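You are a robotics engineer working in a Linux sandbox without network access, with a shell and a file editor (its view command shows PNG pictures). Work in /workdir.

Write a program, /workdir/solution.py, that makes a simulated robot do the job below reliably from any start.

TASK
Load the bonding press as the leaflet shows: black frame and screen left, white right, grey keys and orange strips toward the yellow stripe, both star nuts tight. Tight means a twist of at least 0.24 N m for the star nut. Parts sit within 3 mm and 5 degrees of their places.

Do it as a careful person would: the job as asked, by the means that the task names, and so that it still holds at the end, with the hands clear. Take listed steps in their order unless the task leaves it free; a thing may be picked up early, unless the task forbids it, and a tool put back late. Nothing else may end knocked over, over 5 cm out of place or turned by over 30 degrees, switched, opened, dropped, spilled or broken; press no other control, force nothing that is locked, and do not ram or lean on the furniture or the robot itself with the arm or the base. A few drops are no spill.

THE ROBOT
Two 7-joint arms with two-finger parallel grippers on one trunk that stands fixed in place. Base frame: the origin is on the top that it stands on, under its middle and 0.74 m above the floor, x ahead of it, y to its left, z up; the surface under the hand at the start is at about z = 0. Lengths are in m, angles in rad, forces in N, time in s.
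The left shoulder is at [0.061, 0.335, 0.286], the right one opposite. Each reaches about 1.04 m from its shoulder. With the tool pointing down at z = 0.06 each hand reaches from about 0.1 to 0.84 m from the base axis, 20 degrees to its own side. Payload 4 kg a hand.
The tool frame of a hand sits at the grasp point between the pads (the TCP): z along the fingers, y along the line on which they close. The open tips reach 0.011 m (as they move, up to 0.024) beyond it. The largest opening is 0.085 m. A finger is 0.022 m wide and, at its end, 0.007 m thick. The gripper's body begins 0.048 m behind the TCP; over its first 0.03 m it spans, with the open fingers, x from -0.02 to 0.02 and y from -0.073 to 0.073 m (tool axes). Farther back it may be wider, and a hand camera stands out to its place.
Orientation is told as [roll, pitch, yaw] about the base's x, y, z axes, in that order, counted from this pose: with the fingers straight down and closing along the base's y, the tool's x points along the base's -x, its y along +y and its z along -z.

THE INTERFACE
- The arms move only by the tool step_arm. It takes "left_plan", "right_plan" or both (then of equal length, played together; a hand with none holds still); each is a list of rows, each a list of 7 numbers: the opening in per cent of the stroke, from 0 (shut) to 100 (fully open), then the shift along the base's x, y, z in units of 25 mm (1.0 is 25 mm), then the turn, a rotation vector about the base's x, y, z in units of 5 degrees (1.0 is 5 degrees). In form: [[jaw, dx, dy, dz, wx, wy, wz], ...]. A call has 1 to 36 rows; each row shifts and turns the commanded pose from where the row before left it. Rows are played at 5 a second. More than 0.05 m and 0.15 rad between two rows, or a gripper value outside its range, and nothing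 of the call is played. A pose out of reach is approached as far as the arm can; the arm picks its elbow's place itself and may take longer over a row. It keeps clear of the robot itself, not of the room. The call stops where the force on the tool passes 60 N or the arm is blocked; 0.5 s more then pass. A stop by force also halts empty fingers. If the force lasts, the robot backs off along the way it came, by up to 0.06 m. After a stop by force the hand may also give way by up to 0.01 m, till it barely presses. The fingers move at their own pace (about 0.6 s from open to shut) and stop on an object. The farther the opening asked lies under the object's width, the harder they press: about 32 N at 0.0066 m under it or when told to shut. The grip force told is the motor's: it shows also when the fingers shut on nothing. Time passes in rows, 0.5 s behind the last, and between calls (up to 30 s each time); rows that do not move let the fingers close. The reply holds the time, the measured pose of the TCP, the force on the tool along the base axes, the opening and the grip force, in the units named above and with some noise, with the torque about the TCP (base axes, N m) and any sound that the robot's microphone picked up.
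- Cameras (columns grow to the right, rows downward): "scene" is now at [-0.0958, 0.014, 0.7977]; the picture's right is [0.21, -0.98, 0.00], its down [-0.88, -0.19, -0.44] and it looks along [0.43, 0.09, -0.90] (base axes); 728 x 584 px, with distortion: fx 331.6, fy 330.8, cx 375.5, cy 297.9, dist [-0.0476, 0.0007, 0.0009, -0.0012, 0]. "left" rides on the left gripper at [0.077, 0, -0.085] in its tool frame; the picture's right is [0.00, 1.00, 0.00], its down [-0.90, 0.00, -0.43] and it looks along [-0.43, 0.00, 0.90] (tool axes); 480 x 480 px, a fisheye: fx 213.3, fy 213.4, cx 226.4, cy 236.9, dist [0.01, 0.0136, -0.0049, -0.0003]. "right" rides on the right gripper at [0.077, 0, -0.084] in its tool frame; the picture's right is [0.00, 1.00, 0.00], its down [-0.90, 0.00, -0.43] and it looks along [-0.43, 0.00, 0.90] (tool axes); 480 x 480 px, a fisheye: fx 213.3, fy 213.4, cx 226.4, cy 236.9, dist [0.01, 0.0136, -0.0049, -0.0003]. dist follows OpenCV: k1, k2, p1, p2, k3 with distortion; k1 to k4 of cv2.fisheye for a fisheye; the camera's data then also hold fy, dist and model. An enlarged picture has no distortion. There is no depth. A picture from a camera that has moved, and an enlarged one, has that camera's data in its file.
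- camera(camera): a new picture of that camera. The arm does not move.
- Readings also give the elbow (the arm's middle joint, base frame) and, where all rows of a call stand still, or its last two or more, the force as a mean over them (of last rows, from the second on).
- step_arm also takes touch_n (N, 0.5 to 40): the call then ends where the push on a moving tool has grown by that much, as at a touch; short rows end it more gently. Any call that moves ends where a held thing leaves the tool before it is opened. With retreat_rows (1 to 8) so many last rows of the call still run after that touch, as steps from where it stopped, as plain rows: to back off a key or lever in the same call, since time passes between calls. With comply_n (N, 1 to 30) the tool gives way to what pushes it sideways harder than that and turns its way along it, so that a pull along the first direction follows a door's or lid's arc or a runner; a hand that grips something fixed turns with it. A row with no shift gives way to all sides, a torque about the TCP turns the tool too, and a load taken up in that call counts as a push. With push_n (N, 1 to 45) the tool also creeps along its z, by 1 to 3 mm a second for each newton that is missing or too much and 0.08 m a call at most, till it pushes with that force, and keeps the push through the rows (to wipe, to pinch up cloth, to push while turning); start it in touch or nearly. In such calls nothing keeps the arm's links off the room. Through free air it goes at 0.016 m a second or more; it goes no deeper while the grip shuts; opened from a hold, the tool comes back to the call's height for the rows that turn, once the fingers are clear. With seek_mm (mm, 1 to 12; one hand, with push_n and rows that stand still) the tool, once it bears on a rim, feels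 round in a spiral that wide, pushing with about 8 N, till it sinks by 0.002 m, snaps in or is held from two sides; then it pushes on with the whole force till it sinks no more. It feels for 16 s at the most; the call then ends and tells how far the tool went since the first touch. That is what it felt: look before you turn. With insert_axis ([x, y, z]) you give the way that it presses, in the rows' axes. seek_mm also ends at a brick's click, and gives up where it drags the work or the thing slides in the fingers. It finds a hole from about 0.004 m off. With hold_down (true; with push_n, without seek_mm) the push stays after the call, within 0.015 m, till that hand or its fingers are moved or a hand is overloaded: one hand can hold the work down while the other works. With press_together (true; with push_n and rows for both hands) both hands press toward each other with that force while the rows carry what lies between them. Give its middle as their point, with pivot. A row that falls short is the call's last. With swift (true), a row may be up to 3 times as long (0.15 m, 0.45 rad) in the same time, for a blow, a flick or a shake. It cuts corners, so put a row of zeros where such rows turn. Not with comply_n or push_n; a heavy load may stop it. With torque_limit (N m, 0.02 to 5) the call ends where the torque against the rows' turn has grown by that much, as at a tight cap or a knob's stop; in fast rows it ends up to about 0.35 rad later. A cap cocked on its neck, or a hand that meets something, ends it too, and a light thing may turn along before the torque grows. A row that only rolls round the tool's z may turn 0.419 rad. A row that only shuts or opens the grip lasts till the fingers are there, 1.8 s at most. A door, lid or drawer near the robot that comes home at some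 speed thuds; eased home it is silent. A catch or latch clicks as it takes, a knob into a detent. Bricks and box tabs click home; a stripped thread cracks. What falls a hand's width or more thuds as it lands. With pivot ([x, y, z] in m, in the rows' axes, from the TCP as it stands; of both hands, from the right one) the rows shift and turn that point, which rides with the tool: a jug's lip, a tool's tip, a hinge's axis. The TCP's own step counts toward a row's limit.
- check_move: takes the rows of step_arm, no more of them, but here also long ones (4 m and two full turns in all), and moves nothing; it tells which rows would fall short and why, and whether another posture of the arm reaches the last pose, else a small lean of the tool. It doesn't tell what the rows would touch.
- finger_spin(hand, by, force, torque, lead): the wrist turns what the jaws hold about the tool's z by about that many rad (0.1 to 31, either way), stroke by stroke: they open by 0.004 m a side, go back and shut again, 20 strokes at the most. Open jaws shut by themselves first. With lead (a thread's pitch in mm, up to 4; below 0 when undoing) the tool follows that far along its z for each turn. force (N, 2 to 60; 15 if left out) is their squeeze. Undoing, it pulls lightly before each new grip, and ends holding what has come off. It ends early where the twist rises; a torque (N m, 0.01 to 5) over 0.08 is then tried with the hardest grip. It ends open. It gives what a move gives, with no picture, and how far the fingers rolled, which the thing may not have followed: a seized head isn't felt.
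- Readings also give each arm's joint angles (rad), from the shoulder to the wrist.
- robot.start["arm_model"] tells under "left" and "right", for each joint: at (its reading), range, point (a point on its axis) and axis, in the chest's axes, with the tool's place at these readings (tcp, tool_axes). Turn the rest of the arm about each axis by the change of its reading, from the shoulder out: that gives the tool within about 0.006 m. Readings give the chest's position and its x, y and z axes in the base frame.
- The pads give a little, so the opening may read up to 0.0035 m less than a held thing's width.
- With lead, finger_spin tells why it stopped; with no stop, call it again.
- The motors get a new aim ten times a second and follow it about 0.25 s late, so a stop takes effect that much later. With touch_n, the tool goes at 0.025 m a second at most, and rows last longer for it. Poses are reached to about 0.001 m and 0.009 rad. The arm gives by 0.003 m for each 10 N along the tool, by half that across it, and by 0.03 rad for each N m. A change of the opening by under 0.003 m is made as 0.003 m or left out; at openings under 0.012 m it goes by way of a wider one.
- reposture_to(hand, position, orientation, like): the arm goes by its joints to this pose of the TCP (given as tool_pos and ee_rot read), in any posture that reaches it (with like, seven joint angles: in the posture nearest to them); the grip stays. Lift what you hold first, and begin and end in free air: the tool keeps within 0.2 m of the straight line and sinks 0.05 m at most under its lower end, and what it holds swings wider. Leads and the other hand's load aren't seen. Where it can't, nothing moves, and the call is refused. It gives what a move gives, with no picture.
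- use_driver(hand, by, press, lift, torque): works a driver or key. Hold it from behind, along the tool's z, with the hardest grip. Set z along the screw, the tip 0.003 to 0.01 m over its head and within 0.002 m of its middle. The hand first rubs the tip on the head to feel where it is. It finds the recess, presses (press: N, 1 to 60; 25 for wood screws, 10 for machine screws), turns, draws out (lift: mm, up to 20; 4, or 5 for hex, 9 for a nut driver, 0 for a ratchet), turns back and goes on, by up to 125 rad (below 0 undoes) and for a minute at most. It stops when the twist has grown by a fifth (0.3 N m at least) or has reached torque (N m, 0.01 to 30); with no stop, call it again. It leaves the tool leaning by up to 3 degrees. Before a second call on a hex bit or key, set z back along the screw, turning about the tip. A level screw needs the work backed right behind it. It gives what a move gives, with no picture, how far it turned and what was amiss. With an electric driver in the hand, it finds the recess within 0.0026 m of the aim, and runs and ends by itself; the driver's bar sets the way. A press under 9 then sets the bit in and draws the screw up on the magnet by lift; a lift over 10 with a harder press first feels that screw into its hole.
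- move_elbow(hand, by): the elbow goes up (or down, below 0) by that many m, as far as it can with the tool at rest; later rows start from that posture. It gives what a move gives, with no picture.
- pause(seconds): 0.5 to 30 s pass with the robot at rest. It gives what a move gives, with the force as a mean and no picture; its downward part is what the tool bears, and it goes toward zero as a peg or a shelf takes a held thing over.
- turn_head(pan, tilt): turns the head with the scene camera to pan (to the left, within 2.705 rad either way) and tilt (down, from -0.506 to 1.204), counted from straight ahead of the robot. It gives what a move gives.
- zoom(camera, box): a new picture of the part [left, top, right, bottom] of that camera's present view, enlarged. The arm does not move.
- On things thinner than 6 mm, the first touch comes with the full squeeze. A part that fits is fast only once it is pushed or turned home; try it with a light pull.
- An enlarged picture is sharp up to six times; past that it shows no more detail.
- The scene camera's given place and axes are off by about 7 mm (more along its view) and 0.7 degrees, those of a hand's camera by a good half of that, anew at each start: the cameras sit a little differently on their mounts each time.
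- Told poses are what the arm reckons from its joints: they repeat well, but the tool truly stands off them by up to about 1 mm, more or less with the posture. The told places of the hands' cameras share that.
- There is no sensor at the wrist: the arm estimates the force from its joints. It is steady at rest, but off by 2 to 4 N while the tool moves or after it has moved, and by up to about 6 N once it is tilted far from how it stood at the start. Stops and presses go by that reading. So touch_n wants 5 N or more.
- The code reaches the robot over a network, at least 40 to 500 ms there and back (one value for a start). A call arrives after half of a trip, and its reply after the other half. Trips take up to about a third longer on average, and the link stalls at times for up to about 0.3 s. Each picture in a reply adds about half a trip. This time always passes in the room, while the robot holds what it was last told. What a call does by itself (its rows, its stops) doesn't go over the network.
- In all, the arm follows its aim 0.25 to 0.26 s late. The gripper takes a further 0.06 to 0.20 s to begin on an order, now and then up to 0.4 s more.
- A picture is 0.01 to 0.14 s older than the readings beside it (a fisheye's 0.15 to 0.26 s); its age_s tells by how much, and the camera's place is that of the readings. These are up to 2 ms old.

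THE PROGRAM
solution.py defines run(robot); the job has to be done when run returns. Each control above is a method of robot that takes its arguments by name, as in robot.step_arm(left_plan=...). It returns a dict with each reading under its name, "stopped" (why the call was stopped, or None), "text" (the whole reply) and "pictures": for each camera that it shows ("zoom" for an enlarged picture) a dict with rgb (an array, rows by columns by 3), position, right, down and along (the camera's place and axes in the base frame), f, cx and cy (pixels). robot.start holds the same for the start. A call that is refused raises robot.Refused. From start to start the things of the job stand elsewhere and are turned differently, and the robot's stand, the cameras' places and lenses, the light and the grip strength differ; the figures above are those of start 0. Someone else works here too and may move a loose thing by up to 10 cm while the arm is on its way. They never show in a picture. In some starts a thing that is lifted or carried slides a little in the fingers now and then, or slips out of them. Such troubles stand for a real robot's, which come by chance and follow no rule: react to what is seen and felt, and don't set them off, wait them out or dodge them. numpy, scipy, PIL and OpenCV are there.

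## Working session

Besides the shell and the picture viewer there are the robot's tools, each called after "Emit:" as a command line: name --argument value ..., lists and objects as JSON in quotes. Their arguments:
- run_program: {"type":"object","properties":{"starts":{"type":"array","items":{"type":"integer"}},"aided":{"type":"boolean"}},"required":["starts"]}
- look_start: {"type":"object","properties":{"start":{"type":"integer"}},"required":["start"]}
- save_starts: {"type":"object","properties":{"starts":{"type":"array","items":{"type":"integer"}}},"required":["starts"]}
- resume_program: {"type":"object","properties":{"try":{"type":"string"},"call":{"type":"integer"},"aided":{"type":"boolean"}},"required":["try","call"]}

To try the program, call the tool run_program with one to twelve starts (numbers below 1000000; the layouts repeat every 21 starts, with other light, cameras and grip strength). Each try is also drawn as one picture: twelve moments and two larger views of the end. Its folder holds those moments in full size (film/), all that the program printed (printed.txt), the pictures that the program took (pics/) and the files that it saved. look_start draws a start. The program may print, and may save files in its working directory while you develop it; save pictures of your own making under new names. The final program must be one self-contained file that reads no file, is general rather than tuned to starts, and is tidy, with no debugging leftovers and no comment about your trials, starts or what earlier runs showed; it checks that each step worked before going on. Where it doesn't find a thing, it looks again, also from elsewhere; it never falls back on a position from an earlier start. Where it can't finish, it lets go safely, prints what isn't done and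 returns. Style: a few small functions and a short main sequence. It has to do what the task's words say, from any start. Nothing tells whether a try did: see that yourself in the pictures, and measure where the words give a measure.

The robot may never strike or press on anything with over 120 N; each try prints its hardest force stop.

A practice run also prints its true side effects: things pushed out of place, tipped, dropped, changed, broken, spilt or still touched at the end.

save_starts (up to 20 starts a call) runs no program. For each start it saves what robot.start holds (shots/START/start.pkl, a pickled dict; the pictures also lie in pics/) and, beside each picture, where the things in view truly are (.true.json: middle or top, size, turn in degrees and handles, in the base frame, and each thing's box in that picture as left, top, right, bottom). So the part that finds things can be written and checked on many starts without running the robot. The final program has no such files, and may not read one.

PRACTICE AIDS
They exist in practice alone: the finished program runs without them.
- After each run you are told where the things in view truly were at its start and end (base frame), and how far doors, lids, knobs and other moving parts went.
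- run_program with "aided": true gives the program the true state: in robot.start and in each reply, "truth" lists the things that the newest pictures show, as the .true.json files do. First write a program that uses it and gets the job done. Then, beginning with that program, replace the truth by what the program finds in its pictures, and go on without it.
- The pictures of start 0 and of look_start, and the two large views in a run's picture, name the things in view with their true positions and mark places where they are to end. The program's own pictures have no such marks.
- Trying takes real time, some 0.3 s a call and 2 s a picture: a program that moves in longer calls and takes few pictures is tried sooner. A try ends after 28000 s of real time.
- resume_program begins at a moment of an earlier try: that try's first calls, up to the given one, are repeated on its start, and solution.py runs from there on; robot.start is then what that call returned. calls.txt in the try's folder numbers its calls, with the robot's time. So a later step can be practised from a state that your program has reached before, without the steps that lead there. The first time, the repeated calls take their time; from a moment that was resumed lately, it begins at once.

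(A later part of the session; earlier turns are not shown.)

```bash
cd /workdir && ls && cat build.sh && wc -l src/*.py solution.py && cat dev.py
```

```text
ba.py
ba1.py
ba2.py
base0.py
build.sh
core.py
dev.py
ed.py
kin0.py
lg.py
meas0.py
meas1.py
mont.py
pics
rect.py
runs
shots
show.sh
solution.py
src
start0
sum.py
t1.py
t10.py
t11.py
t2.py
t3.py
t4.py
t5.py
t6.py
t7.py
t8.py
t9.py
tplan.py
tv.py
tv2.py
view
x_bar.py
x_probe.py
x_tight.py
x_tq.py
#!/bin/bash
cd /workdir
python3 - "$@" <<'P'
import glob,sys
parts=[open(f).read().strip('\n') for f in sorted(glob.glob('src/[a-z]_*.py'))]
s='\n\n\n'.join(parts)+'\n'
open('core.py','w').write(s)
for extra in sys.argv[1:]:
    s+='\n\n'+open(extra).read()
open('solution.py','w').write(s)
P
    56 src/a_geom.py
   117 src/b_parts.py
   157 src/c_vision.py
   171 src/d_arm.py
   588 src/e_job.py
  1207 solution.py
  2296 total
# ---- development logging (not part of the final program)
import pickle as _pk, time as _tm, traceback as _tb, sys as _sys
np.set_printoptions(precision=2, suppress=True, linewidth=200)
_L = {"pics": [], "fits": []}
_now = [0.0, 0]
class _Proxy:
    def __init__(s, r): s._r = r; s.start = r.start; s.Refused = r.Refused
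    def __getattr__(s, n):
        f = getattr(s._r, n)
        def call(**kw):
            try: r = f(**kw)
            except s._r.Refused as e:
                print("   REFUSED", n, e); raise
            _now[1] += 1
            _now[0] = r.get("time_s", _now[0])
            if n == "finger_spin":
                h = kw["hand"]; print("   SPIN", _now, r.get("fingers rolled"), r.get("strokes"), r[h + "_tool_pos"], r[h + "_joint angles"], r[h + "_torque"], r["stopped"])
            elif r.get("stopped") and "as much as was asked" not in r["stopped"]: print("   STOP", _now, n, r["stopped"][:230])
            elif r.get("stopped"):
                h = "left" if "left_plan" in kw else "right"; print("      touch", _now, kw.get("touch_n"), r["stopped"][:18], "of", len(kw[h + "_plan"]), "z", r[h + "_tool_pos"][2], r[h + "_wrist_force"], _sys._getframe(3).f_code.co_name)
            _last[0] = r
            if r.get("truth") and n in ("camera", "zoom"): _truth[0] = r["truth"]
            for k in r:
                if "sound" in k or "heard" in k: print("   SOUND", _now, n, k, r[k])
                
            return r
        return call
_truth = [[]]
def _true(kind, T):
    w = kind.name.split()
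    c = [t for t in _truth[0] if all(x in t["name"] for x in w) and "rest" not in t["name"] and "leaflet" not in t["name"]]
    if not c: return "truth ?"
    t = min(c, key=lambda t: norm(np.array(t["centre"]) * 1000 - T[:3, 3]))
    return f"truth {np.rint(np.array(t['centre']) * 1000).astype(int)} {t['yaw']} t{t['tilt']}"
_KEYS = set(); _last = [None]
_fit0 = fit
def fit(views, kind, start, leeway=FLAT, reach=5):
    T, q = _fit0(views, kind, start, leeway, reach)
    for v in views:
        if not hasattr(v, "idx"):
            v.idx = len(_L["pics"])
            _L["pics"].append(dict(lens={**v.lens, "rgb": cv2.imencode(".jpg", v.lens["rgb"], [1, 96, cv2.IMWRITE_JPEG_SAMPLING_FACTOR, cv2.IMWRITE_JPEG_SAMPLING_FACTOR_444])[1]}, T=v.T, solids=v.solids, call=_now[1]))
    f = _sys._getframe(1); who = []
    while f and len(who) < 4: who.append(f.f_code.co_name); f = f.f_back
    _L["fits"].append(dict(v=[v.idx for v in views], kind=kind.name, start=start, leeway=leeway, reach=reach, T=T, q=q, who=who, call=_now[1]))
    return T, q
def _show(x):
    if isinstance(x, np.ndarray) and x.shape == (4, 4): return str(unpose(x))
    if isinstance(x, Plan): return f"<{x.arm.name} cost {x.cost:.0f} grip {unpose(x.grip @ DOWN)} to {unpose(x.place)[:4]}{' DRAG' * x.drag}>"
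    if isinstance(x, Part): return f"<{x.kind.name} {unpose(x.T)}>"
    if isinstance(x, (Kind, Arm)): return x.name
    if isinstance(x, (list, tuple)): return "[" + ", ".join(map(_show, x)) + "]"
    if isinstance(x, View): return "view"
    return str(x)
def _trace(name, args=(), q=False):
    f = globals().get(name)
    if f is None: return
    def g(*a, **k):
        n = len(_L["fits"])
        r = f(*a, **k)
        qs = " q=%.2f/%d #%d" % (max(x["q"] for x in _L["fits"][n:]), len(_L["fits"]) - n, _L["fits"][-1]["v"][0]) if q and len(_L["fits"]) > n else ""
        if name == "inspect": qs += " " + _true(a[2].kind, a[2].T) + ("" if a[2].offset is None else " lies " + _show(inv(a[3]) @ a[2].offset))
        if name == "look_at": qs += " " + _true(a[2].kind, a[2].T)
        if name == "resists": qs += " " + _true(NUT, a[1].T) + " " + str([round(float(unpose(f["T"])[3] % 60), 1) for f in _L["fits"][n:] if f["q"] > .55])
        if name == "bear_down": qs += " short %.1f" % (a[0].T[2, 3] - a[1][2, 3])
        if not (name == "detect" and not r): print(f" [{_now[1]}] {name}", *[_show(a[i]) for i in args], "->", _show(r) + qs)
        return r
    globals()[name] = g
for _n, _a, _q in [("detect", (1, 3), 1), ("route", (1,), 0), ("look_at", (2,), 1), ("approach", (), 0), ("grasp", (), 0), ("drag", (), 0), ("in_hand", (), 1), ("sight", (), 1), ("set_in", (), 0), ("search", (1,), 0), ("inspect", (), 0), ("bear_down", (), 0), ("resists", (), 1)]: _trace(_n, _a, _q)
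_cal0 = calibrate
def calibrate(bench):
    ms = [a.mount for a in bench.arms]; _cal0(bench); print("calibrated", *[unpose(inv(m) @ a.mount).round(1) for m, a in zip(ms, bench.arms)], unpose(bench.press)[[0, 1, 3]], [round(float(f["q"]), 2) for f in _L["fits"] if f["reach"] == 2])
_jaws0 = Arm.jaws
def _jaws(s, o):
    tq = s.reply[s.name + "_torque"][2]; _jaws0(s, o); print(f"      jaws {o:.0f}: width {s.width:.1f} squeeze {s.squeeze:.1f} z {s.T[2,3]:.1f} F", s.reply[s.name + "_wrist_force"], "tq before", tq)
Arm.jaws = _jaws
_L["states"] = {}
_inst0 = install
def install(bench, kind, side):
    _L["states"][_now[1]] = dict(step=STEPS.index((kind, side)), press=bench.press, mounts=[a.mount for a in bench.arms], aims=[a.aim for a in bench.arms], openings=[a.opening for a in bench.arms],
        parts=[{**vars(p), "kind": p.kind.name} for p in bench.parts], start={k: bench.robot.start[k] for k in ("arm_model", "pictures")},
        extra={k: v for k, v in vars(bench).items() if k not in ("robot", "arms", "press", "parts", "fixed")})
    print("==", kind.name, side, "at call", _now)
    _inst0(bench, kind, side)
def _restore(robot, run, call):
    import glob
    st = _pk.load(open(glob.glob(f"/workdir/runs/{run}*/log.pkl")[0], "rb"))["states"][call]
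    robot.start = {**robot.start, **st["start"]}
    _now[1] = call
    bench = Bench(robot); kinds = {k.name: k for k, _ in STEPS}
    bench.press = st["press"]; bench.parts = [Part(**{**p, "kind": kinds[p["kind"]]}) for p in st["parts"]]
    vars(bench).update(st["extra"])
    for a, m, aim, o in zip(bench.arms, st["mounts"], st["aims"], st["openings"]): a.mount, a.aim, a.opening = m, aim, o
    return bench, st["step"]
_B = []
_prep0 = prepare
def prepare(bench):
    _B.append(bench); _prep0(bench)
def _after(robot): pass
_run0 = run
def run(robot):
    t = _tm.time(); _KEYS.update(robot.start)
    robot = _Proxy(robot)
    try: _run0(robot); _after(robot)
    except Exception: print("CRASH", _tb.format_exc())
    _pk.dump(_L, open("log.pkl", "wb"))
    print("END", _now, "real %.0f s" % (_tm.time() - t), "cpu %.0f" % _tm.process_time())
    print("\n" * 1500)
```

```bash
cd /workdir && cat src/a_geom.py src/b_parts.py src/c_vision.py
```

```text
"""Loads the bonding press in the leaflet's order: moulds, frames, screens, pads, blocks, bar, nuts.

Lengths are in mm and angles in degrees, except where the robot is spoken to. Poses are 4 x 4
matrices in the base frame. A part's origin is the middle of its underside and its x runs along
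it, away from the keys or the orange strip; the press's x points away from the yellow stripe.
"""
import itertools
from dataclasses import dataclass, field

import cv2
import numpy as np
from numpy.linalg import inv, norm
from scipy.optimize import least_squares
from scipy.spatial.transform import Rotation


# ---------------------------------------------------------------- poses

def pose(x=0, y=0, z=0, yaw=0, pitch=0, roll=0):
    T = np.eye(4)
    T[:3, :3] = Rotation.from_euler("xyz", [roll, pitch, yaw], degrees=True).as_matrix()
    T[:3, 3] = x, y, z
    return T


def unpose(T):
    """x, y, z, yaw, pitch, roll of a pose."""
    return np.r_[T[:3, 3], Rotation.from_matrix(T[:3, :3]).as_euler("xyz", degrees=True)[::-1]]


def apply(T, points):
    return np.asarray(points, float) @ T[:3, :3].T + T[:3, 3]


def raised(T, dz):
    return pose(z=dz) @ T


def wrap(angle, period=360):
    return (angle + period / 2) % period - period / 2


def apart(A, B):
    """Distance between two poses as seen from above."""
    return norm(A[:2, 3] - B[:2, 3])


def lean(T):
    return np.degrees(np.arccos(min(1, abs(T[2, 2]))))


def corners(box):
    return np.array(list(itertools.product(*np.reshape(box, (3, 2)))), float)


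DOWN = pose(pitch=180)
# ---------------------------------------------------------------- the parts

LIGHT, DARK, EITHER = (1 / 3, 1 / 3, 1 / 3), (-1 / 3, -1 / 3, -1 / 3), (0, 0, 0)
GREEN, RED, BLUE, AMBER = (-.75, .7, -.4), (1, -.5, -.5), (-.7, 0, .7), (.6, .1, -.7)
NOT_GREEN = (.5, -1, .5)


def side(a, b, z, tone, drop=0, step=4):
    """Samples of an edge that has the part on its left: rows of point, outward normal, height
    of the face below the edge, and the tone by which the inside differs from the outside."""
    a, b = np.array(a, float), np.array(b, float)
    n = max(2, round(norm(b - a) / step))
    dx, dy = (b - a) / norm(b - a)
    return [[*(a + (b - a) * (i + .5) / n), z, dy, -dx, 0, drop, *tone] for i in range(n)]


def rect(x0, x1, y0, y1, z, tone, drop=0, step=4, trim=1):
    ends = [((x0 + trim, y0), (x1 - trim, y0)), ((x1, y0 + trim), (x1, y1 - trim)),
            ((x1 - trim, y1), (x0 + trim, y1)), ((x0, y1 - trim), (x0, y0 + trim))]
    return [row for a, b in ends if np.dot(np.subtract(b, a), np.subtract(b, a)) > 1
            for row in side(a, b, z, tone, drop, step)]


def ring(x, y, r, z, tone, n=12, drop=0, lobe=0):
    a = (np.arange(n) + .5) * 2 * np.pi / n
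    radius, slope = r + lobe * np.cos(6 * a), -6 * lobe * np.sin(6 * a)
    out = a - np.arctan2(slope, radius)
    return [[x + q * np.cos(b), y + q * np.sin(b), z, np.cos(c), np.sin(c), 0, drop, *tone]
            for q, b, c in zip(radius, a, out)]


def fourfold(rows):
    """The rows together with their mirror images in x and y."""
    return [list(np.multiply(row, [sx, sy, 1, sx, sy, 1, 1, 1, 1, 1]))
            for sx in (1, -1) for sy in (1, -1) for row in rows]


def frame_edges(white, close):
    """From close by the metal plate may mirror a lamp, so there the strip tells black from white."""
    marks = DARK if white else LIGHT
    strip = AMBER if not close else (.1, -.4, -.6) if white else (.8, .2, 0)
    return (rect(-56.6, -44.4, -18.2, 18.2, 5, strip, step=2 if close else 2.5) + ring(50.5, 13.1, 5.5, 5, marks)
            + rect(-40.5, 40.5, -21.25, 21.25, 5, EITHER if close else marks, step=7 if close else 4)
            + (rect(-61.9, 61.9, -29.35, 29.35, 6.4, LIGHT, 6.4, step=12, trim=8) if white else []))


def screen_edges(white):
    marks = DARK if white else LIGHT
    return ([row for y in (-16, 0, 16) for row in rect(-54.6, -48.55, y - 4.55, y + 4.55, 4.2, marks, step=2)]
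            + side((56, -11), (56, 11), 4.2, marks, step=2) + side((54.55, 11), (54.55, -11), 4.2, marks, step=2)
            + rect(-43, 45, -25, 25, 4.2, DARK if white else EITHER, step=6 if white else 12)
            + rect(-60, 60, -27.5, 27.5, 4, LIGHT if white else EITHER, 4, step=8 if white else 16, trim=6))


@dataclass(eq=False)
class Kind:
    """What the program knows about one kind of thing."""
    name: str
    edges: list
    boxes: list                 # its solid, as x0, x1, y0, y1, z0, z1
    turn: float = 360           # the smallest turn that leaves it looking the same
    marks: list = None          # the edges by which it is spotted from afar, if they are others
    coarse: float = 3           # the size of its features from afar
    shown: float = .5           # the share of its edges that a picture should show
    contrast: float = .15       # the least that its edges usually show
    store: float = 0            # height of its underside where it is kept
    width: float = 0            # across the place where it is gripped
    pinch: float = 8            # how far under that width the jaws are sent
    tips: float = 0             # height of the fingertips over its underside in the grip
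    slide: float = 0            # how far from its middle it may be gripped
    seat: float = 0             # height of its underside in the press
    entry: float = 0            # how far over the seat it first meets the press
    early: float = 0            # how far over the seat the hand's way down ends
    hull: np.ndarray = field(init=False)

    def __post_init__(self):
        self.edges = np.array(self.edges, float)
        self.marks = np.array([row for row in self.marks or self.edges if any(row[7:])], float)
        self.hull = np.vstack([corners(box) for box in self.boxes])


PLATE, POST, NEST = 16, 122.4, 52       # the press: height of its plate, y of its posts and of its moulds
PRESS = Kind("press",
             rect(-83, -74, -130.8, 130.8, PLATE, AMBER, step=6) + rect(-85, 85, -140, 140, PLATE, EITHER, step=5)
             + fourfold(ring(60, 126, 4.25, PLATE, EITHER)),
             [(-85, 85, -140, 140, 0, PLATE)]
             + [(-r, r, y - r, y + r, 0, top) for y in (POST, -POST) for r, top in ((8, 57), (4, 87))])
MOULD = Kind("mould",
             fourfold(side((36, 28.1), (0, 28.1), 8.2, GREEN, 8.2) + side((70.1, 0), (70.1, 10), 8.2, GREEN, 8.2)
                      + side((69, 36.1), (41, 36.1), 27.6, GREEN, 27.6, 3) + side((70.1, 13), (70.1, 35), 27.6, GREEN, 27.6, 3)
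                      + side((40.2, 35.5), (40.2, 32), 27.6, GREEN, 27.6))
             + ring(40.1, 0, 3.2, 8.2, NOT_GREEN) + ring(-40.1, 0, 3.2, 8.2, NOT_GREEN),
             [(-70, 70, -28, 28, 0, 8)]
             + [(*sorted((sx * x, sx * 70)), *sorted((sy * y, sy * 36)), 0, 27.5)
                for sx in (1, -1) for sy in (1, -1) for x, y in ((40.3, 30), (62.5, 12))],
             turn=180, coarse=4, contrast=.09, width=56, tips=1, slide=18, seat=PLATE, entry=6)
BLACK_FRAME, WHITE_FRAME = (
    Kind(name + " frame", frame_edges(name == "white", True), [(-61.5, 61.5, -29, 29, 0, 5)],
         marks=frame_edges(name == "white", False), coarse=2, contrast=.15,
         store=14, width=58, tips=-2, slide=18, seat=24, entry=20) for name in ("black", "white"))
BLACK_SCREEN, WHITE_SCREEN = (
    Kind(name + " screen", screen_edges(name == "white"), [(-60, 60, -27.5, 27.5, 0, 4)], coarse=1.5, contrast=.12,
         store=14, width=55, pinch=4, tips=-1, slide=18, seat=29, entry=15, early=2.4) for name in ("black", "white"))
PAD = Kind("pad", rect(-61, 61, -28.5, 28.5, 5, RED, 5, step=3, trim=2), [(-61, 61, -28.5, 28.5, 0, 5)],
           turn=180, contrast=.25, store=14, width=57, pinch=4, tips=-.5, slide=18, seat=33, entry=11)
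BLOCK = Kind("block", rect(-61, 61, -28.5, 28.5, 7, BLUE, 7, step=3, trim=2),
             [(-61, 61, -28.5, 28.5, 0, 7), (-20, 20, -12, 12, 7, 20)],
             turn=180, width=24, tips=9.5, seat=37.8, entry=6)
HOLES = ring(POST, 0, 5, 12, DARK, 40) + ring(-POST, 0, 5, 12, DARK, 40)
BAR = Kind("bar", rect(-137, 137, -12, 12, 12, EITHER, step=8) + HOLES, [(-137, 137, -12, 12, 0, 12)], turn=180,
           marks=rect(-137, 137, -12, 12, 12, DARK, 12, step=8) + HOLES[::2], shown=.75, contrast=.07,
           width=24, tips=3, seat=58, entry=29)
NUT = Kind("nut", ring(0, 0, 17, 18.9, DARK, 72, drop=10.7, lobe=2) + ring(0, 0, 4.3, 19.6, DARK, 20),
           [(-14, 14, -14, 14, 0, 19)], turn=60, contrast=.2, width=34, pinch=11, tips=7, seat=70, entry=17, early=8)
PRESS_WITH_MOULDS = Kind("loaded press",
                         [*PRESS.edges, *(row + [0, y, PLATE, *[0] * 7] for y in (NEST, -NEST) for row in MOULD.edges)],
                         PRESS.boxes, contrast=.1)
# ---------------------------------------------------------------- seeing

FLAT = (30, 30, .3, 15, .05, .05)       # leeway of a fit: x, y, z, yaw, pitch, roll


class View:
    """A picture with its camera's pose and the solids that may stand in its way."""

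    def __init__(self, picture, T=None, solids=()):
        self.lens, self.solids = picture, list(solids)
        self.rgb = cv2.GaussianBlur(picture["rgb"].astype(np.float32), (0, 0), .7)
        self.T = told_camera(picture) if T is None else T

    def project(self, points):
        p, c = self.lens, apply(inv(self.T), points)
        xy = c[:, :2] / np.maximum(c[:, 2:], 1)
        r = norm(xy, axis=1, keepdims=True) + 1e-9
        k = p.get("dist")
        if p.get("model") == "fisheye":
            t = np.arctan(r)
            xy = xy / r * t * np.polyval([*k[::-1], 1], np.minimum(t, 1.3) ** 2)
        elif k is not None:
            swap = xy[:, ::-1] * xy
            xy = (xy * np.polyval([k[4], k[1], k[0], 1], np.minimum(r, 1.8) ** 2)
                  + 2 * swap * [k[2], k[3]] + (r ** 2 + 2 * xy ** 2) * [k[3], k[2]])
        return xy * [p["f"], p.get("fy", p["f"])] + [p["cx"] - .5, p["cy"] - .5]

    def inside(self, uv, margin=4):
        h, w = self.rgb.shape[:2]
        ok = np.all((uv > margin) & (uv < [w - margin, h - margin]), axis=1)
        if self.lens.get("model") == "fisheye":
            ok &= norm(uv - [self.lens["cx"], self.lens["cy"]], axis=1) < .49 * w - margin
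        return ok

    def hidden(self, points, solids=()):
        out = np.zeros(len(points), bool)
        for T, box in [*self.solids, *solids]:
            eye = apply(inv(T), self.T[:3, 3])
            ray = apply(inv(T), points) - eye + 1e-9
            t = (np.reshape(box, (3, 2)).T[:, None] - eye) / ray
            enter, leave = t.min(0).max(1), t.max(0).min(1)
            out |= (enter < leave) & (enter > 0) & (enter < .99)
        return out

    def sample(self, uv):
        uv = uv.astype(np.float32)
        return cv2.remap(self.rgb, uv[..., 0], uv[..., 1], cv2.INTER_LINEAR, borderMode=cv2.BORDER_REPLICATE)

    def plan(self, area, z, cell):
        """The area (x0, x1, y0, y1) at height z as seen from above, and which cells are in sight."""
        x, y = np.meshgrid(np.arange(*area[:2], cell), np.arange(*area[2:], cell), indexing="ij")
        points = np.c_[x.ravel(), y.ravel(), np.full(x.size, z)]
        uv = self.project(points)
        return self.sample(uv.reshape(*x.shape, 2)), self.inside(uv).reshape(x.shape)


def told_camera(picture):
    T = np.eye(4)
    T[:3, :3] = Rotation.from_matrix(np.c_[picture["right"], picture["down"], picture["along"]]).as_matrix()
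    T[:3, 3] = np.multiply(picture["position"], 1000)
    return T


def solid(kind, T):
    return [(T, box) for box in kind.boxes]


def find_edges(view, kind, T, reach):
    """Looks within reach of each edge sample in sight for the edge in the picture. Gives the
    samples, their directions and offsets in pixels, pixels per mm and the edges' strengths."""
    points, out, drop, tone = np.split(kind.edges, [3, 6, 7], axis=1)
    facing = np.sum((apply(inv(T), view.T[:3, 3]) - points) * out, axis=1, keepdims=True) > 0
    points = points - facing * drop * [0, 0, 1]
    uv = view.project(apply(T, points))
    ok = view.inside(uv) & ~view.hidden(apply(T, points + .5 * out + [0, 0, .3]), solid(kind, T))
    if not ok.any():
        return None
    points, out, tone, uv = points[ok], out[ok], tone[ok], uv[ok]
    along = view.project(apply(T, points + .1 * np.cross([0, 0, 1], out))) - uv
    scale = norm(along, axis=1) * 10
    along /= norm(along, axis=1, keepdims=True)
    across = along[:, ::-1] * [1, -1]
    across *= np.sign(np.sum(across * (view.project(apply(T, points + .1 * out)) - uv), axis=1))[:, None]
    pitch = np.maximum(reach * scale, 2.5) / 10
    steps = np.arange(-12, 13) * pitch[:, None]
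    profile = np.mean([view.sample((uv + s * along * np.minimum(scale, 4)[:, None])[:, None]
                                   + steps[..., None] * across[:, None]) for s in (-.6, -.3, 0, .3, .6)], axis=0)
    jump = (profile[:, :-2] - profile[:, 2:]) / (profile.mean((1, 2)) + 25)[:, None, None]
    signed = np.einsum("nsc,nc->ns", jump, tone)
    answer = np.where(tone.any(axis=1)[:, None], signed, norm(jump, axis=2) / 1.7)
    answer /= np.minimum(pitch, 1)[:, None]
    peak = (answer[:, 1:-1] >= answer[:, :-2]) & (answer[:, 1:-1] > answer[:, 2:])
    merit = np.sqrt(np.maximum(answer[:, 1:-1], 0)) * peak * np.exp(-(np.arange(-10, 11) / 12) ** 2)
    rows, best = np.arange(len(uv)), merit.argmax(1) + 1
    a, b, c = (answer[rows, best + d] for d in (-1, 0, 1))
    offset = (best - 11 + np.clip((a - c) / (2 * np.minimum(a - 2 * b + c, -1e-9)), -1, 1)) * pitch
    return points, across, offset, scale, np.where(merit.max(1) > 0, b, 0)


def fit(views, kind, start, leeway=FLAT, reach=5):
    """Draws the pose onto the edges in the pictures. Gives it with the share of edges that match."""
    x, leeway = np.zeros(6), np.array(leeway, float)
    for reach in np.geomspace(reach, .6, 7):
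        T = start @ pose(*x)
        nudged = [start @ pose(*(x + d)) for d in np.eye(6) * .01]
        found = []
        for view in views:
            edges = find_edges(view, kind, T, reach)
            if edges:
                points, across, offset, scale, strength = edges
                uv = view.project(apply(T, points))
                J = np.transpose([np.sum((view.project(apply(N, points)) - uv) * across, 1) * 100 for N in nudged])
                found.append(np.c_[J, offset, scale, strength])
        if sum(map(len, found)) < .15 * len(kind.edges):
            return start, 0
        J, (offset, scale, strength) = np.vstack(found)[:, :6], np.vstack(found)[:, 6:].T
        step = np.zeros(6)
        for spread in (1, .6, .4, .3):
            miss = (offset - J @ step) / np.maximum(spread * reach * scale, .5)
            weight = strength ** 2 / (strength ** 2 + kind.contrast ** 2) / (1 + miss ** 2) ** 2
            step = np.linalg.solve((J.T * weight) @ J + np.diag(leeway ** -2.), (J.T * weight) @ offset - x / leeway ** 2)
        x += step
    match = (abs(offset - J @ step) < np.maximum(.8, .3 * scale)) * np.clip(2 * strength / kind.contrast - 1, 0, 1)
    return start @ pose(*x), match.sum() / max(len(match), kind.shown * len(kind.edges))


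def spot(view, kind, area, z, count=4):
    """The likeliest poses of a thing that lies flat at height z within the area."""
    cell = min(kind.coarse, 2.5)
    reach = np.abs(kind.hull[:, :2]).max()
    pad = int(norm(kind.hull[:, :2], axis=1).max() / cell) + 3
    origin = np.array(area[::2]) - pad * cell
    wide = np.add(area, np.array([-1, 1, -1, 1]) * pad * cell)
    rgb, seen = view.plan(wide, z + np.median(kind.marks[:, 2] - kind.marks[:, 6] / 2), cell)
    level = cv2.GaussianBlur(np.log(rgb + 25), (0, 0), .8 * kind.coarse / cell)
    gx, gy = (g * seen[..., None] * kind.coarse / cell for g in np.gradient(level, axis=(0, 1)))
    edges = kind.marks[np.linspace(0, len(kind.marks) - 1, 70).astype(int)]
    answers, (h, w) = {}, np.subtract(seen.shape, 2 * pad)
    best, best_yaw = np.zeros((h, w), np.int16), np.zeros((h, w))
    for yaw in np.linspace(0, kind.turn, int(kind.turn * reach / 100 / kind.coarse), endpoint=False):
        turn, total = pose(yaw=yaw), np.zeros((h, w), np.int16)
        for (i, j, _), (nx, ny, _), tone in zip(np.rint(apply(turn, edges[:, :3]) / cell).astype(int) + pad,
                                                apply(turn, edges[:, 3:6]), edges[:, 7:]):
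            key = (round(np.arctan2(ny, nx) * 8 / np.pi) % 16, *tone)
            if key not in answers:
                a = key[0] * np.pi / 8
                g = -(gx * np.float32(np.cos(a)) + gy * np.float32(np.sin(a))) @ tone.astype(np.float32)
                answers[key] = (100 * g / (abs(g) + .08)).astype(np.int16)
            total += answers[key][i:i + h, j:j + w]
        better = total > best
        best[better], best_yaw[better] = total[better], yaw
    poses = []
    for _ in range(count):
        i, j = np.unravel_index(best.argmax(), best.shape)
        poses.append(pose(*(origin + (np.array([i, j]) + pad) * cell), z, best_yaw[i, j]))
        cv2.circle(best, (int(j), int(i)), int(20 / cell), 0, -1)
    return poses
```

```bash
cd /workdir && cat src/d_arm.py && sed -n 1,330p src/e_job.py
```

```text
# ---------------------------------------------------------------- an arm

STROKE, TRAVEL = 85.3, 135              # the largest opening; height of the tool on its ways
UPPER, FORE, HAND = 420.8, 314.3, 309.5


def tip_reach(opening):
    """How far the fingertips stand out past the tool's origin."""
    return 24.2 - .00272 * (opening - 16) ** 2


def hand_solid(T, opening):
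    half, tip = opening / 2, tip_reach(opening)
    finger = [(-11, 11, half, half + 7.5, tip - 38, tip), (-9, 9, half, half + 14, tip - 44, tip - 8),
              (-20, 20, half - 8, half + 10, -80, tip - 43), (-14, 14, half, half + 33, tip - 75, tip - 43)]
    mirrored = [(x0, x1, -y1, -y0, z0, z1) for x0, x1, y0, y1, z0, z1 in finger]
    body = [(-20, 20, -70, 70, -100, tip - 75), (-64, 40, -38, 38, -140, -66), (-48, 48, -48, 48, -360, -140),
            (60, 102, -18, 18, -125, -87), (40, 88, -47, 47, -200, -135)]
    return [(T, box) for box in finger + mirrored + body]


def gap(these, those):
    """The least distance between two sets of boxes, below 0 where they overlap."""
    def widest(a, b):
        points = np.array([apply(T, corners(box)) for T, box in b])
        local = np.array([apply(inv(T), points) for T, _ in a])
        limits = np.reshape([box for _, box in a], (-1, 1, 3, 2))
        return np.maximum(local.min(2) - limits[..., 1], limits[..., 0] - local.max(2)).max(2)
    return np.maximum(widest(these, those), widest(those, these).T).min()


class Arm:
    def __init__(self, robot, name):
        self.robot, self.name, self.sign = robot, name, 1 if name == "left" else -1
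        start = robot.start
        points = np.array(start["arm_model"][name]["point"]) + start["chest position"]
        self.shoulder = np.r_[points[0, :2], points[1, 2]] * 1000
        self.aim, self.opening = None, STROKE
        self.take(start)
        self.mount = inv(self.T) @ told_camera(robot.camera(camera=name)["pictures"][name])

    def take(self, reply):
        """Notes a reply's readings. Tells whether the call ran to its end."""
        roll, pitch, yaw = np.degrees(reply[self.name + "_ee_rot"])
        self.T = pose(*np.multiply(reply[self.name + "_tool_pos"], 1000), yaw, pitch, roll) @ DOWN
        self.joints = np.array(reply[self.name + "_joint angles"])
        self.width = reply[self.name + "_grip_width"] * 1000
        self.squeeze = reply[self.name + "_gripper_force"]
        self.reply = reply
        off = np.inf if self.aim is None else np.abs(unpose(inv(self.aim) @ self.T) / [.7, .7, .7, .45, .45, .45]).max()
        if off > 1:
            self.aim = self.T
        return not reply["stopped"]

    def wrist(self, T):
        return T[:3, 3] - HAND * T[:3, 2] - self.shoulder

    def posture(self, T):
        """Joint angles for a tool pose with the elbow up, and how freely the arm moves there (0 to 1)."""
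        w = self.wrist(T)
        bearing = np.arctan2(w[1], w[0])
        elbow = np.arccos(np.clip((w @ w - UPPER ** 2 - FORE ** 2) / (2 * UPPER * FORE), -1, 1))
        lift = np.arctan2(norm(w[:2]), w[2]) - np.arctan2(FORE * np.sin(elbow), UPPER + FORE * np.cos(elbow))
        W = Rotation.from_euler("ZY", [bearing, lift + elbow]).as_matrix().T @ T[:3, :3] * [-1, -1, 1]
        twist = np.arctan(W[1, 2] / (W[0, 2] + 1e-9))
        W = Rotation.from_euler("z", -twist).as_matrix() @ W
        bend, roll = np.arctan2(W[0, 2], W[2, 2]), np.arctan2(W[1, 0], W[1, 1])
        s = self.sign
        room = min((2.5 - elbow) / .12, (elbow - .3) / .5, (2.92 - abs(roll)) / .4, (1.95 - abs(bend)) / .2,
                   (1.2 - abs(twist)) / .5, (2 - abs(bearing)) / .2, 1)
        return np.array([-s * bearing, lift, 0, elbow, s * twist, bend, s * roll]), room

    def play(self, poses, **options):
        """Runs the tool through the poses, one row each."""
        for first in range(0, len(poses), 36):
            rows = []
            for T in poses[first:first + 36]:
                turn = Rotation.from_matrix(T[:3, :3] @ self.aim[:3, :3].T).as_rotvec(degrees=True)
                rows.append([100 * self.opening / STROKE, *(T - self.aim)[:3, 3] / 25, *turn / 5])
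                self.aim = T
            if not self.take(self.robot.step_arm(**{self.name + "_plan": np.array(rows).tolist()}, **options)):
                return False
        return True

    def line(self, goal, step=20, **options):
        """A straight move. Tells whether it got there."""
        start = self.aim
        turn = Rotation.from_matrix(goal[:3, :3] @ start[:3, :3].T).as_rotvec()
        n = int(max(norm((goal - start)[:3, 3]) / step, norm(turn) / .1)) + 1
        poses = []
        for t in np.arange(1, n + 1) / n:
            T = start + t * (goal - start)
            T[:3, :3] = Rotation.from_rotvec(t * turn).as_matrix() @ start[:3, :3]
            poses.append(T)
        return self.play(poses, **options) and self.at(goal)

    def at(self, goal):
        off = unpose(inv(goal) @ self.T)
        return norm(off[:3]) < 4 and norm(off[3:]) < 2

    def way(self, start, goal):
        """Poses along a line that skirts the shoulder, turning the way round that the wrist allows."""
        def split(T):
            axis = np.cross([0, 0, -1], T[:3, 2])
            tilt = axis * np.radians(lean(T)) / max(norm(axis), 1e-9)
            upright = Rotation.from_rotvec(-tilt).as_matrix() @ T[:3, :3]
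            w = self.wrist(T)
            swivel = (np.arctan2(-upright[1, 0], -upright[0, 0]) - np.arctan2(w[1], w[0])) % (2 * np.pi)
            return np.r_[w[:2], T[2, 3], tilt, swivel]
        a, b = split(start), split(goal)
        nearest = min(250, norm(a[:2]), norm(b[:2]))
        poses = [start]
        for t in np.linspace(0, 1, 301)[1:]:
            x, y, z, *tilt, swivel = a + t * (b - a)
            T = pose(yaw=np.degrees(np.arctan2(y, x) + swivel)) @ DOWN
            T[:3, :3] = Rotation.from_rotvec(tilt).as_matrix() @ T[:3, :3]
            T[:2, 3] = np.multiply((x, y), max(1, nearest / np.hypot(x, y))) + self.shoulder[:2] + HAND * T[:2, 2]
            T[2, 3] = z
            step = inv(poses[-1]) @ T
            if t == 1 or norm(step[:3, 3]) > 28 or Rotation.from_matrix(step[:3, :3]).magnitude() > .11:
                poses.append(T)
        return poses[1:]

    def reposture(self, T):
        self.aim = T
        try:
            self.take(self.robot.reposture_to(
                hand=self.name, position=(T[:3, 3] / 1000).tolist(), like=self.posture(T)[0].tolist(),
                orientation=np.radians(unpose(T @ DOWN)[:2:-1]).tolist()))
        except self.robot.Refused:
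            self.aim = self.T

    def travel(self, goal, height=TRAVEL):
        """Up, across and down to the goal. Tells whether it got there."""
        if self.aim[2, 3] < height - 1 and not self.line(raised(self.aim, height - self.aim[2, 3])):
            return False
        over = raised(goal, max(0, height - goal[2, 3]))
        if not self.play(self.way(self.aim, over)):
            return False
        if not self.at(over) or np.abs(self.joints - self.posture(over)[0]).max() > .6:
            self.reposture(over)
        return self.at(over) and (over[2, 3] == goal[2, 3] or self.line(goal))

    def jaws(self, opening):
        self.opening = float(np.clip(opening, 0, STROKE))
        self.play([self.aim] * 3)

    def holds(self, kind):
        return self.squeeze > 4 and -5.5 < self.width - kind.width < 4.5

    def view(self, solids=(), zoom=None):
        """The hand camera's picture, or its enlargement around the points given as zoom."""
        self.take(self.robot.pause(seconds=.5))
        if zoom is None:
            picture = self.robot.camera(camera=self.name)["pictures"][self.name]
        else:
            picture = enlarge(self.robot, self.name, View(self.robot.start["pictures"][self.name], self.T @ self.mount), zoom)
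        return View(picture, self.T @ self.mount, [*solids, *hand_solid(self.T, self.width)])


def enlarge(robot, camera, whole, points):
    uv, size = whole.project(points), np.array(whole.rgb.shape[1::-1])
    half = np.clip(np.max(np.ptp(uv, axis=0) / size) * .54, 1 / 12, .45) * size
    middle = np.clip((uv.min(0) + uv.max(0)) / 2, half, size - half)
    return robot.zoom(camera=camera, box=[int(v) for v in (*(middle - half), *(middle + half))])["pictures"]["zoom"]


def surround(kind, T, margin):
    """The corners of a thing's outline, widened by the margin."""
    low, high = kind.hull.min(0) - [margin, margin, 0], kind.hull.max(0) + [margin, margin, 0]
    return apply(T, corners(np.c_[low, high]))
# ---------------------------------------------------------------- the bench

BENCH = (20, 520, -780, 780)            # where parts may lie
CARTONS = (252, 460, -700, 700, 0, 106) # room left for what stands behind the press
LEAFLET = (0, 200, -240, 240, 0, 300)
REST = (-66, 66, -46, 46, 0, 8)         # the piece of a ribbed rest that lies under a part


class GiveUp(Exception):
    pass


@dataclass(eq=False)
class Part:
    kind: Kind
    T: np.ndarray
    side: int = None            # once it sits in the press: 1 left, -1 right, 0 across
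    offset: np.ndarray = None   # and its pose in the press's frame


@dataclass
class Plan:
    cost: float
    arm: Arm = None
    grip: np.ndarray = None     # the tool's pose in the part's frame
    place: np.ndarray = None    # where the part goes, in the press's frame
    drag: bool = False          # whether it is slid there under the fingertips


class Bench:
    """The two arms and what they have seen."""

    def __init__(self, robot):
        self.robot, self.arms = robot, [Arm(robot, "left"), Arm(robot, "right")]
        self.press, self.parts, self.vacant, self.rests = pose(260), [], [], []
        self.head = pose()      # takes the head camera from its told pose to its true one
        self.fixed = [(pose(x, y, 0, yaw), (-47, 47, -19, 19, 0, top)) for yaw in (0, 45, 90, 135)
                      for x, y, top in [(0, 0, 800), *((*arm.shoulder[:2], 340) for arm in self.arms)]]

    def loose(self, kind):
        return [part for part in self.parts if part.kind is kind and part.side is None]

    def seated(self, *kinds):
        return [part for part in self.parts if part.kind in kinds and part.side is not None]

    def solids(self, but=None):
        return [box for part in self.parts if part is not but for box in solid(part.kind, part.T)]

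    def obstacles(self, but):
        return [*self.solids(but), *solid(PRESS, self.press), *self.rests, (self.press, CARTONS)]

    def park(self, arm):
        rest = pose(320, self.press[1, 3] + arm.sign * 490, 250, 180) @ DOWN
        return arm.at(rest) or arm.travel(rest, 180)

    def use(self, arm):
        """Parks the other arm, or both."""
        for other in self.arms:
            if other is not arm and not (self.park(other) or self.park(other)):
                raise GiveUp(f"the {other.name} arm can't get out of the way")


# ---------------------------------------------------------------- finding things

def level(T, z=None):
    x, y, height, yaw, _, _ = unpose(T)
    return pose(x, y, height if z is None else z, yaw)


def settle(view, kind, T, rise=1.5):
    """Fits a thing that most likely lies level, but may be tilted."""
    flat = fit([view], kind, level(T), (10, 10, rise, 8, .15, .15))
    tilted = fit([view], kind, T, (10, 10, 5, 8, 6, 6)) if flat[1] < .85 else flat
    return tilted if tilted[1] > flat[1] + .15 else flat


def detect(bench, arm, wide, kind, area=BENCH, heights=None, want=1):
    """Things of a kind, not known so far, in the picture of a hand's camera, or of the head's if
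    arm is None. Each one that is spotted is confirmed in an enlargement."""
    def new(T):
        ray = (T - wide.T)[:3, 3]
        return all(norm(np.cross(ray, (other - wide.T)[:3, 3])) > 25 * norm(ray) for other in known + found)

    known, found, rise = [part.T for part in bench.parts if part.kind is kind], [], 3 if arm else 10
    guesses = [fit([wide], kind, T, (30, 30, rise, 15, .3, .3))
               for z in heights or [kind.store] for T in spot(wide, kind, area, z, 5)]
    for T, match in sorted((guess for guess in guesses if new(guess[0])), key=lambda guess: -guess[1])[:want + 3]:
        if match > .3 and len(found) < want and new(T):
            points = surround(kind, T, 12)
            close = arm.view(zoom=points) if arm else View(enlarge(bench.robot, "scene", wide, points), wide.T)
            T, match = settle(close, kind, T, rise)
            if match > .62 and new(T):
                found.append(T)
    return found


def overview(bench, arm):
    if arm:
        return arm.view()
    picture = bench.robot.camera(camera="scene")["pictures"]["scene"]
    return View(picture, bench.head @ told_camera(picture))


def find_press(bench):
    for pan in (0, .4, -.4):
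        bench.robot.turn_head(pan=pan, tilt=1.1)
        for T in detect(bench, None, overview(bench, None), PRESS, (150, 420, -400, 400)):
            return T
    raise GiveUp("the press wasn't found")


def press_sights(bench, arm):
    """Pictures of the press from three sides, each with the tool's pose and where the press's edges show."""
    bench.use(arm)
    sights, middle = [], bench.press[:2, 3]
    bearing = np.degrees(np.arctan2(*(middle - arm.shoulder[:2])[::-1]))
    for swivel in (90, 180, 270, 135, 225):
        if len(sights) < 3 and arm.travel(pose(*middle, 190, bearing + swivel) @ pose(x=15) @ DOWN):
            view, near = arm.view(), np.repeat(middle, 2) + [-40, 40, -40, 40]
            guesses = [T for z in (-12, -6, 0, 6, 12) for T in spot(view, PRESS, near, z, 1)]
            T, _ = max((fit([view], PRESS, T, (10, 10, 8, 3, .02, .02)) for T in guesses), key=lambda f: f[1])
            T, match = fit([view], PRESS, T, (3, 3, 3, 1, .5, .5), 2)
            if match > .72:
                sights.append((arm, view, arm.T, view.project(apply(T, PRESS.edges[::4, :3]))))
    if len(sights) < 2:
        raise GiveUp(f"the {arm.name} camera doesn't show the press")
    return sights


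def calibrate(bench):
    """Finds the press's pose and the cameras' true seats on the hands."""
    def unpack(x):
        mounts = {arm: arm.mount @ pose(*shift) for arm, shift in zip(bench.arms, x[3:].reshape(2, 6))}
        return bench.press @ pose(x[0], x[1], 0, x[2]), mounts

    def misses(x):
        press, mounts = unpack(x)
        for arm, view, tool, _ in sights:
            view.T = tool @ mounts[arm]
        points = apply(press, PRESS.edges[::4, :3])
        return np.concatenate([(view.project(points) - uv).ravel() for _, view, _, uv in sights]
                              + [x[3:] / np.tile([4, 4, 4, .4, .4, .4], 2)])

    sights = [sight for arm in bench.arms for sight in press_sights(bench, arm)]
    bench.press, mounts = unpack(least_squares(misses, np.zeros(15)).x)
    for arm in bench.arms:
        arm.mount = mounts[arm]


def lookouts(bench):
    """Brings one camera after the other to where it sees the bench. Yields its arm, or None for the head."""
    for x, aside, swivel in ((300, 250, 180), (320, 490, 180), (330, 0, 180), (250, 520, 100), (380, 300, 260)):
        for arm in bench.arms:
            bench.use(arm)
            y = bench.press[1, 3] + arm.sign * aside
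            bearing = np.degrees(np.arctan2(y - arm.shoulder[1], x - arm.shoulder[0]))
            if arm.travel(pose(x, y, 230, bearing + swivel) @ DOWN):
                yield arm
        if aside == 250:
            bench.use(None)
            yield None


def survey(bench, needed):
    """Looks around until as many things of each kind are known as the list holds."""
    for arm in lookouts(bench):
        wide = overview(bench, arm)
        for kind in dict.fromkeys(needed):
            missing = needed.count(kind) - len(bench.loose(kind))
            if missing:
                bench.parts += [Part(kind, T) for T in detect(bench, arm, wide, kind, want=missing)]
        if len(bench.parts) == len(needed):
            return


def search(bench, kind, arm=None):
    """Looks again for a part that has left its place: around the given hand first, then from elsewhere."""
    def places():
        if arm and arm.travel(raised(arm.aim, 210 - arm.aim[2, 3])):
            yield arm, np.repeat(arm.T[:2, 3], 2) + [-170, 170, -170, 170]
        for other in lookouts(bench):
            yield other, BENCH
    for eye, area in places():
        for T in detect(bench, eye, overview(bench, eye), kind, area, (0, 14, 30, 45, 65)):
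            bench.parts.append(Part(kind, T))
            return bench.parts[-1]
    raise GiveUp(f"the {kind.name} wasn't found")


# ---------------------------------------------------------------- choosing a grip

DETOUR = 20                             # what it costs to set a part down on the way


def grips(kind, T, upright):
    """The tool's poses in the frame of a part that lies at T, with their costs, the plainest first."""
    height, found = max(kind.tips, -.3 - T[2, 3]), []
    for yaw, tilt, shift in itertools.product(range(0, 360, min(kind.turn, 180)), range(-55, 56, 5), (0, -1, 1)):
        if not (upright and tilt or shift and not kind.slide):
            tips = pose(yaw=yaw) @ pose(shift * kind.slide, 0, height + 11 * np.sin(np.radians(abs(tilt))), 0, tilt)
            found.append((abs(tilt) * (.8 if kind.store else .4) + 6 * abs(shift),
                          tips @ pose(z=tip_reach(kind.width)) @ DOWN))
    return sorted(found, key=lambda grip: grip[0])


def stance_cost(bench, arm, T, opening, solids):
    """What speaks against working at this tool pose; infinite where the arm can't."""
    room = min(arm.posture(T)[1], arm.posture(raised(T, TRAVEL - T[2, 3]))[1])
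    across = arm.sign * (bench.press[1, 3] - T[1, 3])
    if room < 0 or across > 290:
        return np.inf
    hand = hand_solid(T, opening)
    forearm = norm(arm.shoulder[:2] + np.outer(np.linspace(0, 1, 20), arm.wrist(T)[:2]), axis=1).min()
    body = min(gap(hand, bench.fixed), forearm - 90)
    if body < 10:
        return np.inf
    things = gap(hand, solids)
    leaflet = gap(hand, [(bench.press @ pose(185, pitch=27), LEAFLET)])
    return (12 * (1 - room) + max(across, 0) / 40 + max(40 - body, 0) / 2
            + 3 * max(1.5 - things, 0) + 20 * (things < 0) + max(-leaflet, 0) / 2)


def choose(bench, part, start, end, failed=(), limit=np.inf):
    """The best arm and grip with which to take the part from start to end, if they cost less than the limit."""
    kind, solids, best = part.kind, bench.obstacles(but=part), Plan(limit)
    for (cost, grip), arm in itertools.product(grips(kind, start, kind is NUT and end[2, 3] > PLATE), bench.arms):
        if cost >= best.cost:
            break
        cost += stance_cost(bench, arm, start @ grip, kind.width + 10, solids)
        cost += sum(4 + 8 * np.allclose(plan.grip[:3, 1], grip[:3, 1]) for plan in failed if plan.arm is arm)
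        for T in [end @ pose(yaw=turn) for turn in range(0, 360, kind.turn) if cost < best.cost]:
            swing = abs(arm.posture(T @ grip)[0][6] - arm.posture(start @ grip)[0][6])
            total = cost + swing + stance_cost(bench, arm, T @ grip, kind.width + 6, solids)
            if total < best.cost:
                best = Plan(total, arm, grip, inv(bench.press) @ T)
    return best


def choose_drag(bench, part, T, limit):
    """The best arm and touch with which to slide the part to T, if they cost less than the limit."""
    solids, best = bench.obstacles(but=part), Plan(limit)
    top = max(z1 for x0, x1, y0, y1, _, z1 in part.kind.boxes if x0 < 0 < x1 and y0 < 0 < y1)
    for tilt, yaw, arm in itertools.product((0, 20, -20), range(0, 360, 30), bench.arms):
        touch = pose(0, 0, top + 11 * np.sin(np.radians(abs(tilt))), yaw, tilt) @ pose(z=tip_reach(0)) @ DOWN
        cost = abs(tilt) * .4
        for end in (part.T, T):
            cost += stance_cost(bench, arm, end @ touch, 0, solids) / 2 if cost < best.cost else 0
        if cost < best.cost:
            best = Plan(cost, arm, touch, inv(bench.press) @ T, drag=True)
    return best


def route(bench, part, place, failed):
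    """The next leg of a part's way: to its place, or to a spot where it can be gripped better."""
    kind, solids, seat = part.kind, bench.obstacles(but=part), bench.press @ place
    best = choose(bench, part, part.T, seat, failed)
    least = best.cost
    spots = [seat @ pose(yaw=180)] if kind in FRAMES else []
    spots += [T for T in bench.vacant if gap(solid(kind, T), solids) > 20 and apart(part.T, seat) > 4]
    spots = [(T, False) for T in spots if apart(T, part.T) > 30]
    if kind is not NUT and part.T[2, 3] < 5:
        shifted = [pose(yaw=yaw) @ pose(25, yaw=-yaw) @ part.T for yaw in range(0, 360, 45)]
        spots += [(T, True) for T in shifted if gap(solid(kind, T), solids) > 8]
    for T, drag in spots:
        onward = choose(bench, part, T, seat, (), least - DETOUR)
        if onward.arm:
            limit = least - DETOUR - onward.cost
            leg = choose_drag(bench, part, T, limit) if drag else choose(bench, part, part.T, T, failed, limit)
            if leg.arm:
                best, least = leg, DETOUR + leg.cost + onward.cost
    if not best.arm:
        raise GiveUp(f"no arm reaches the {kind.name}")
    return best


# ---------------------------------------------------------------- taking and setting down

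def first_good(fitter, T, shifts):
    """Fits from the expected pose and, while that doesn't match, from the shifted ones."""
    best = fitter(T)
    for shift in shifts:
        if best[1] > .65:
            break
        other = fitter(T @ pose(*shift))
        best = other if other[1] > best[1] + .08 else best
    return best


def look_at(bench, arm, part):
    """Measures a part where it should be. Gives the picture, or None if the part isn't there."""
    kind = part.kind
    walls = [box for mould in bench.seated(MOULD) for box in solid(MOULD, mould.T)[1:]]
    view = arm.view(walls, None if kind is BAR else surround(kind, part.T, 20))
    shifts = [(x, y, 0, yaw) for x, y, yaw in itertools.product((0, 7, -7), (0, 7, -7), (0, 8, -8))][1:]
    T, match = first_good(lambda T: settle(view, kind, T), part.T, shifts)
    if match < .5:
        return None
    part.T = T
    return view


def approach(bench, part, plan):
    """Brings the fingertips just over the part. Gives "there", "missed", or "moved" or "gone"
    if the part wasn't where expected."""
    arm, kind, expected = plan.arm, part.kind, part.T
    bench.use(arm)
    arm.opening = min(kind.width + 24, STROKE)
    if not arm.travel(raised(part.T @ plan.grip, 75)):
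        return "missed"
    for clear in (kind.hull[:, 2].max() - kind.tips + 8, 0):
        if part.T[2, 3] < 4:
            part.T = level(part.T, 0)
        if not look_at(bench, arm, part):
            return "gone"
        if apart(part.T, expected) > 12:
            return "moved"
        if clear:
            arm.opening = kind.width + 10
            if not arm.line(raised(part.T @ plan.grip, clear), 4, touch_n=12):
                return "missed"
    return "there"


def lower(arm, goal):
    """Lowers the empty hand. Tells whether it got to the goal."""
    arm.line(raised(goal, arm.aim[2, 3] - goal[2, 3] - 2))
    for push in (9, 14):
        if arm.T[2, 3] - goal[2, 3] > .7:
            arm.line(goal, 1.5, touch_n=push)
    return arm.T[2, 3] - goal[2, 3] < 2.5
```

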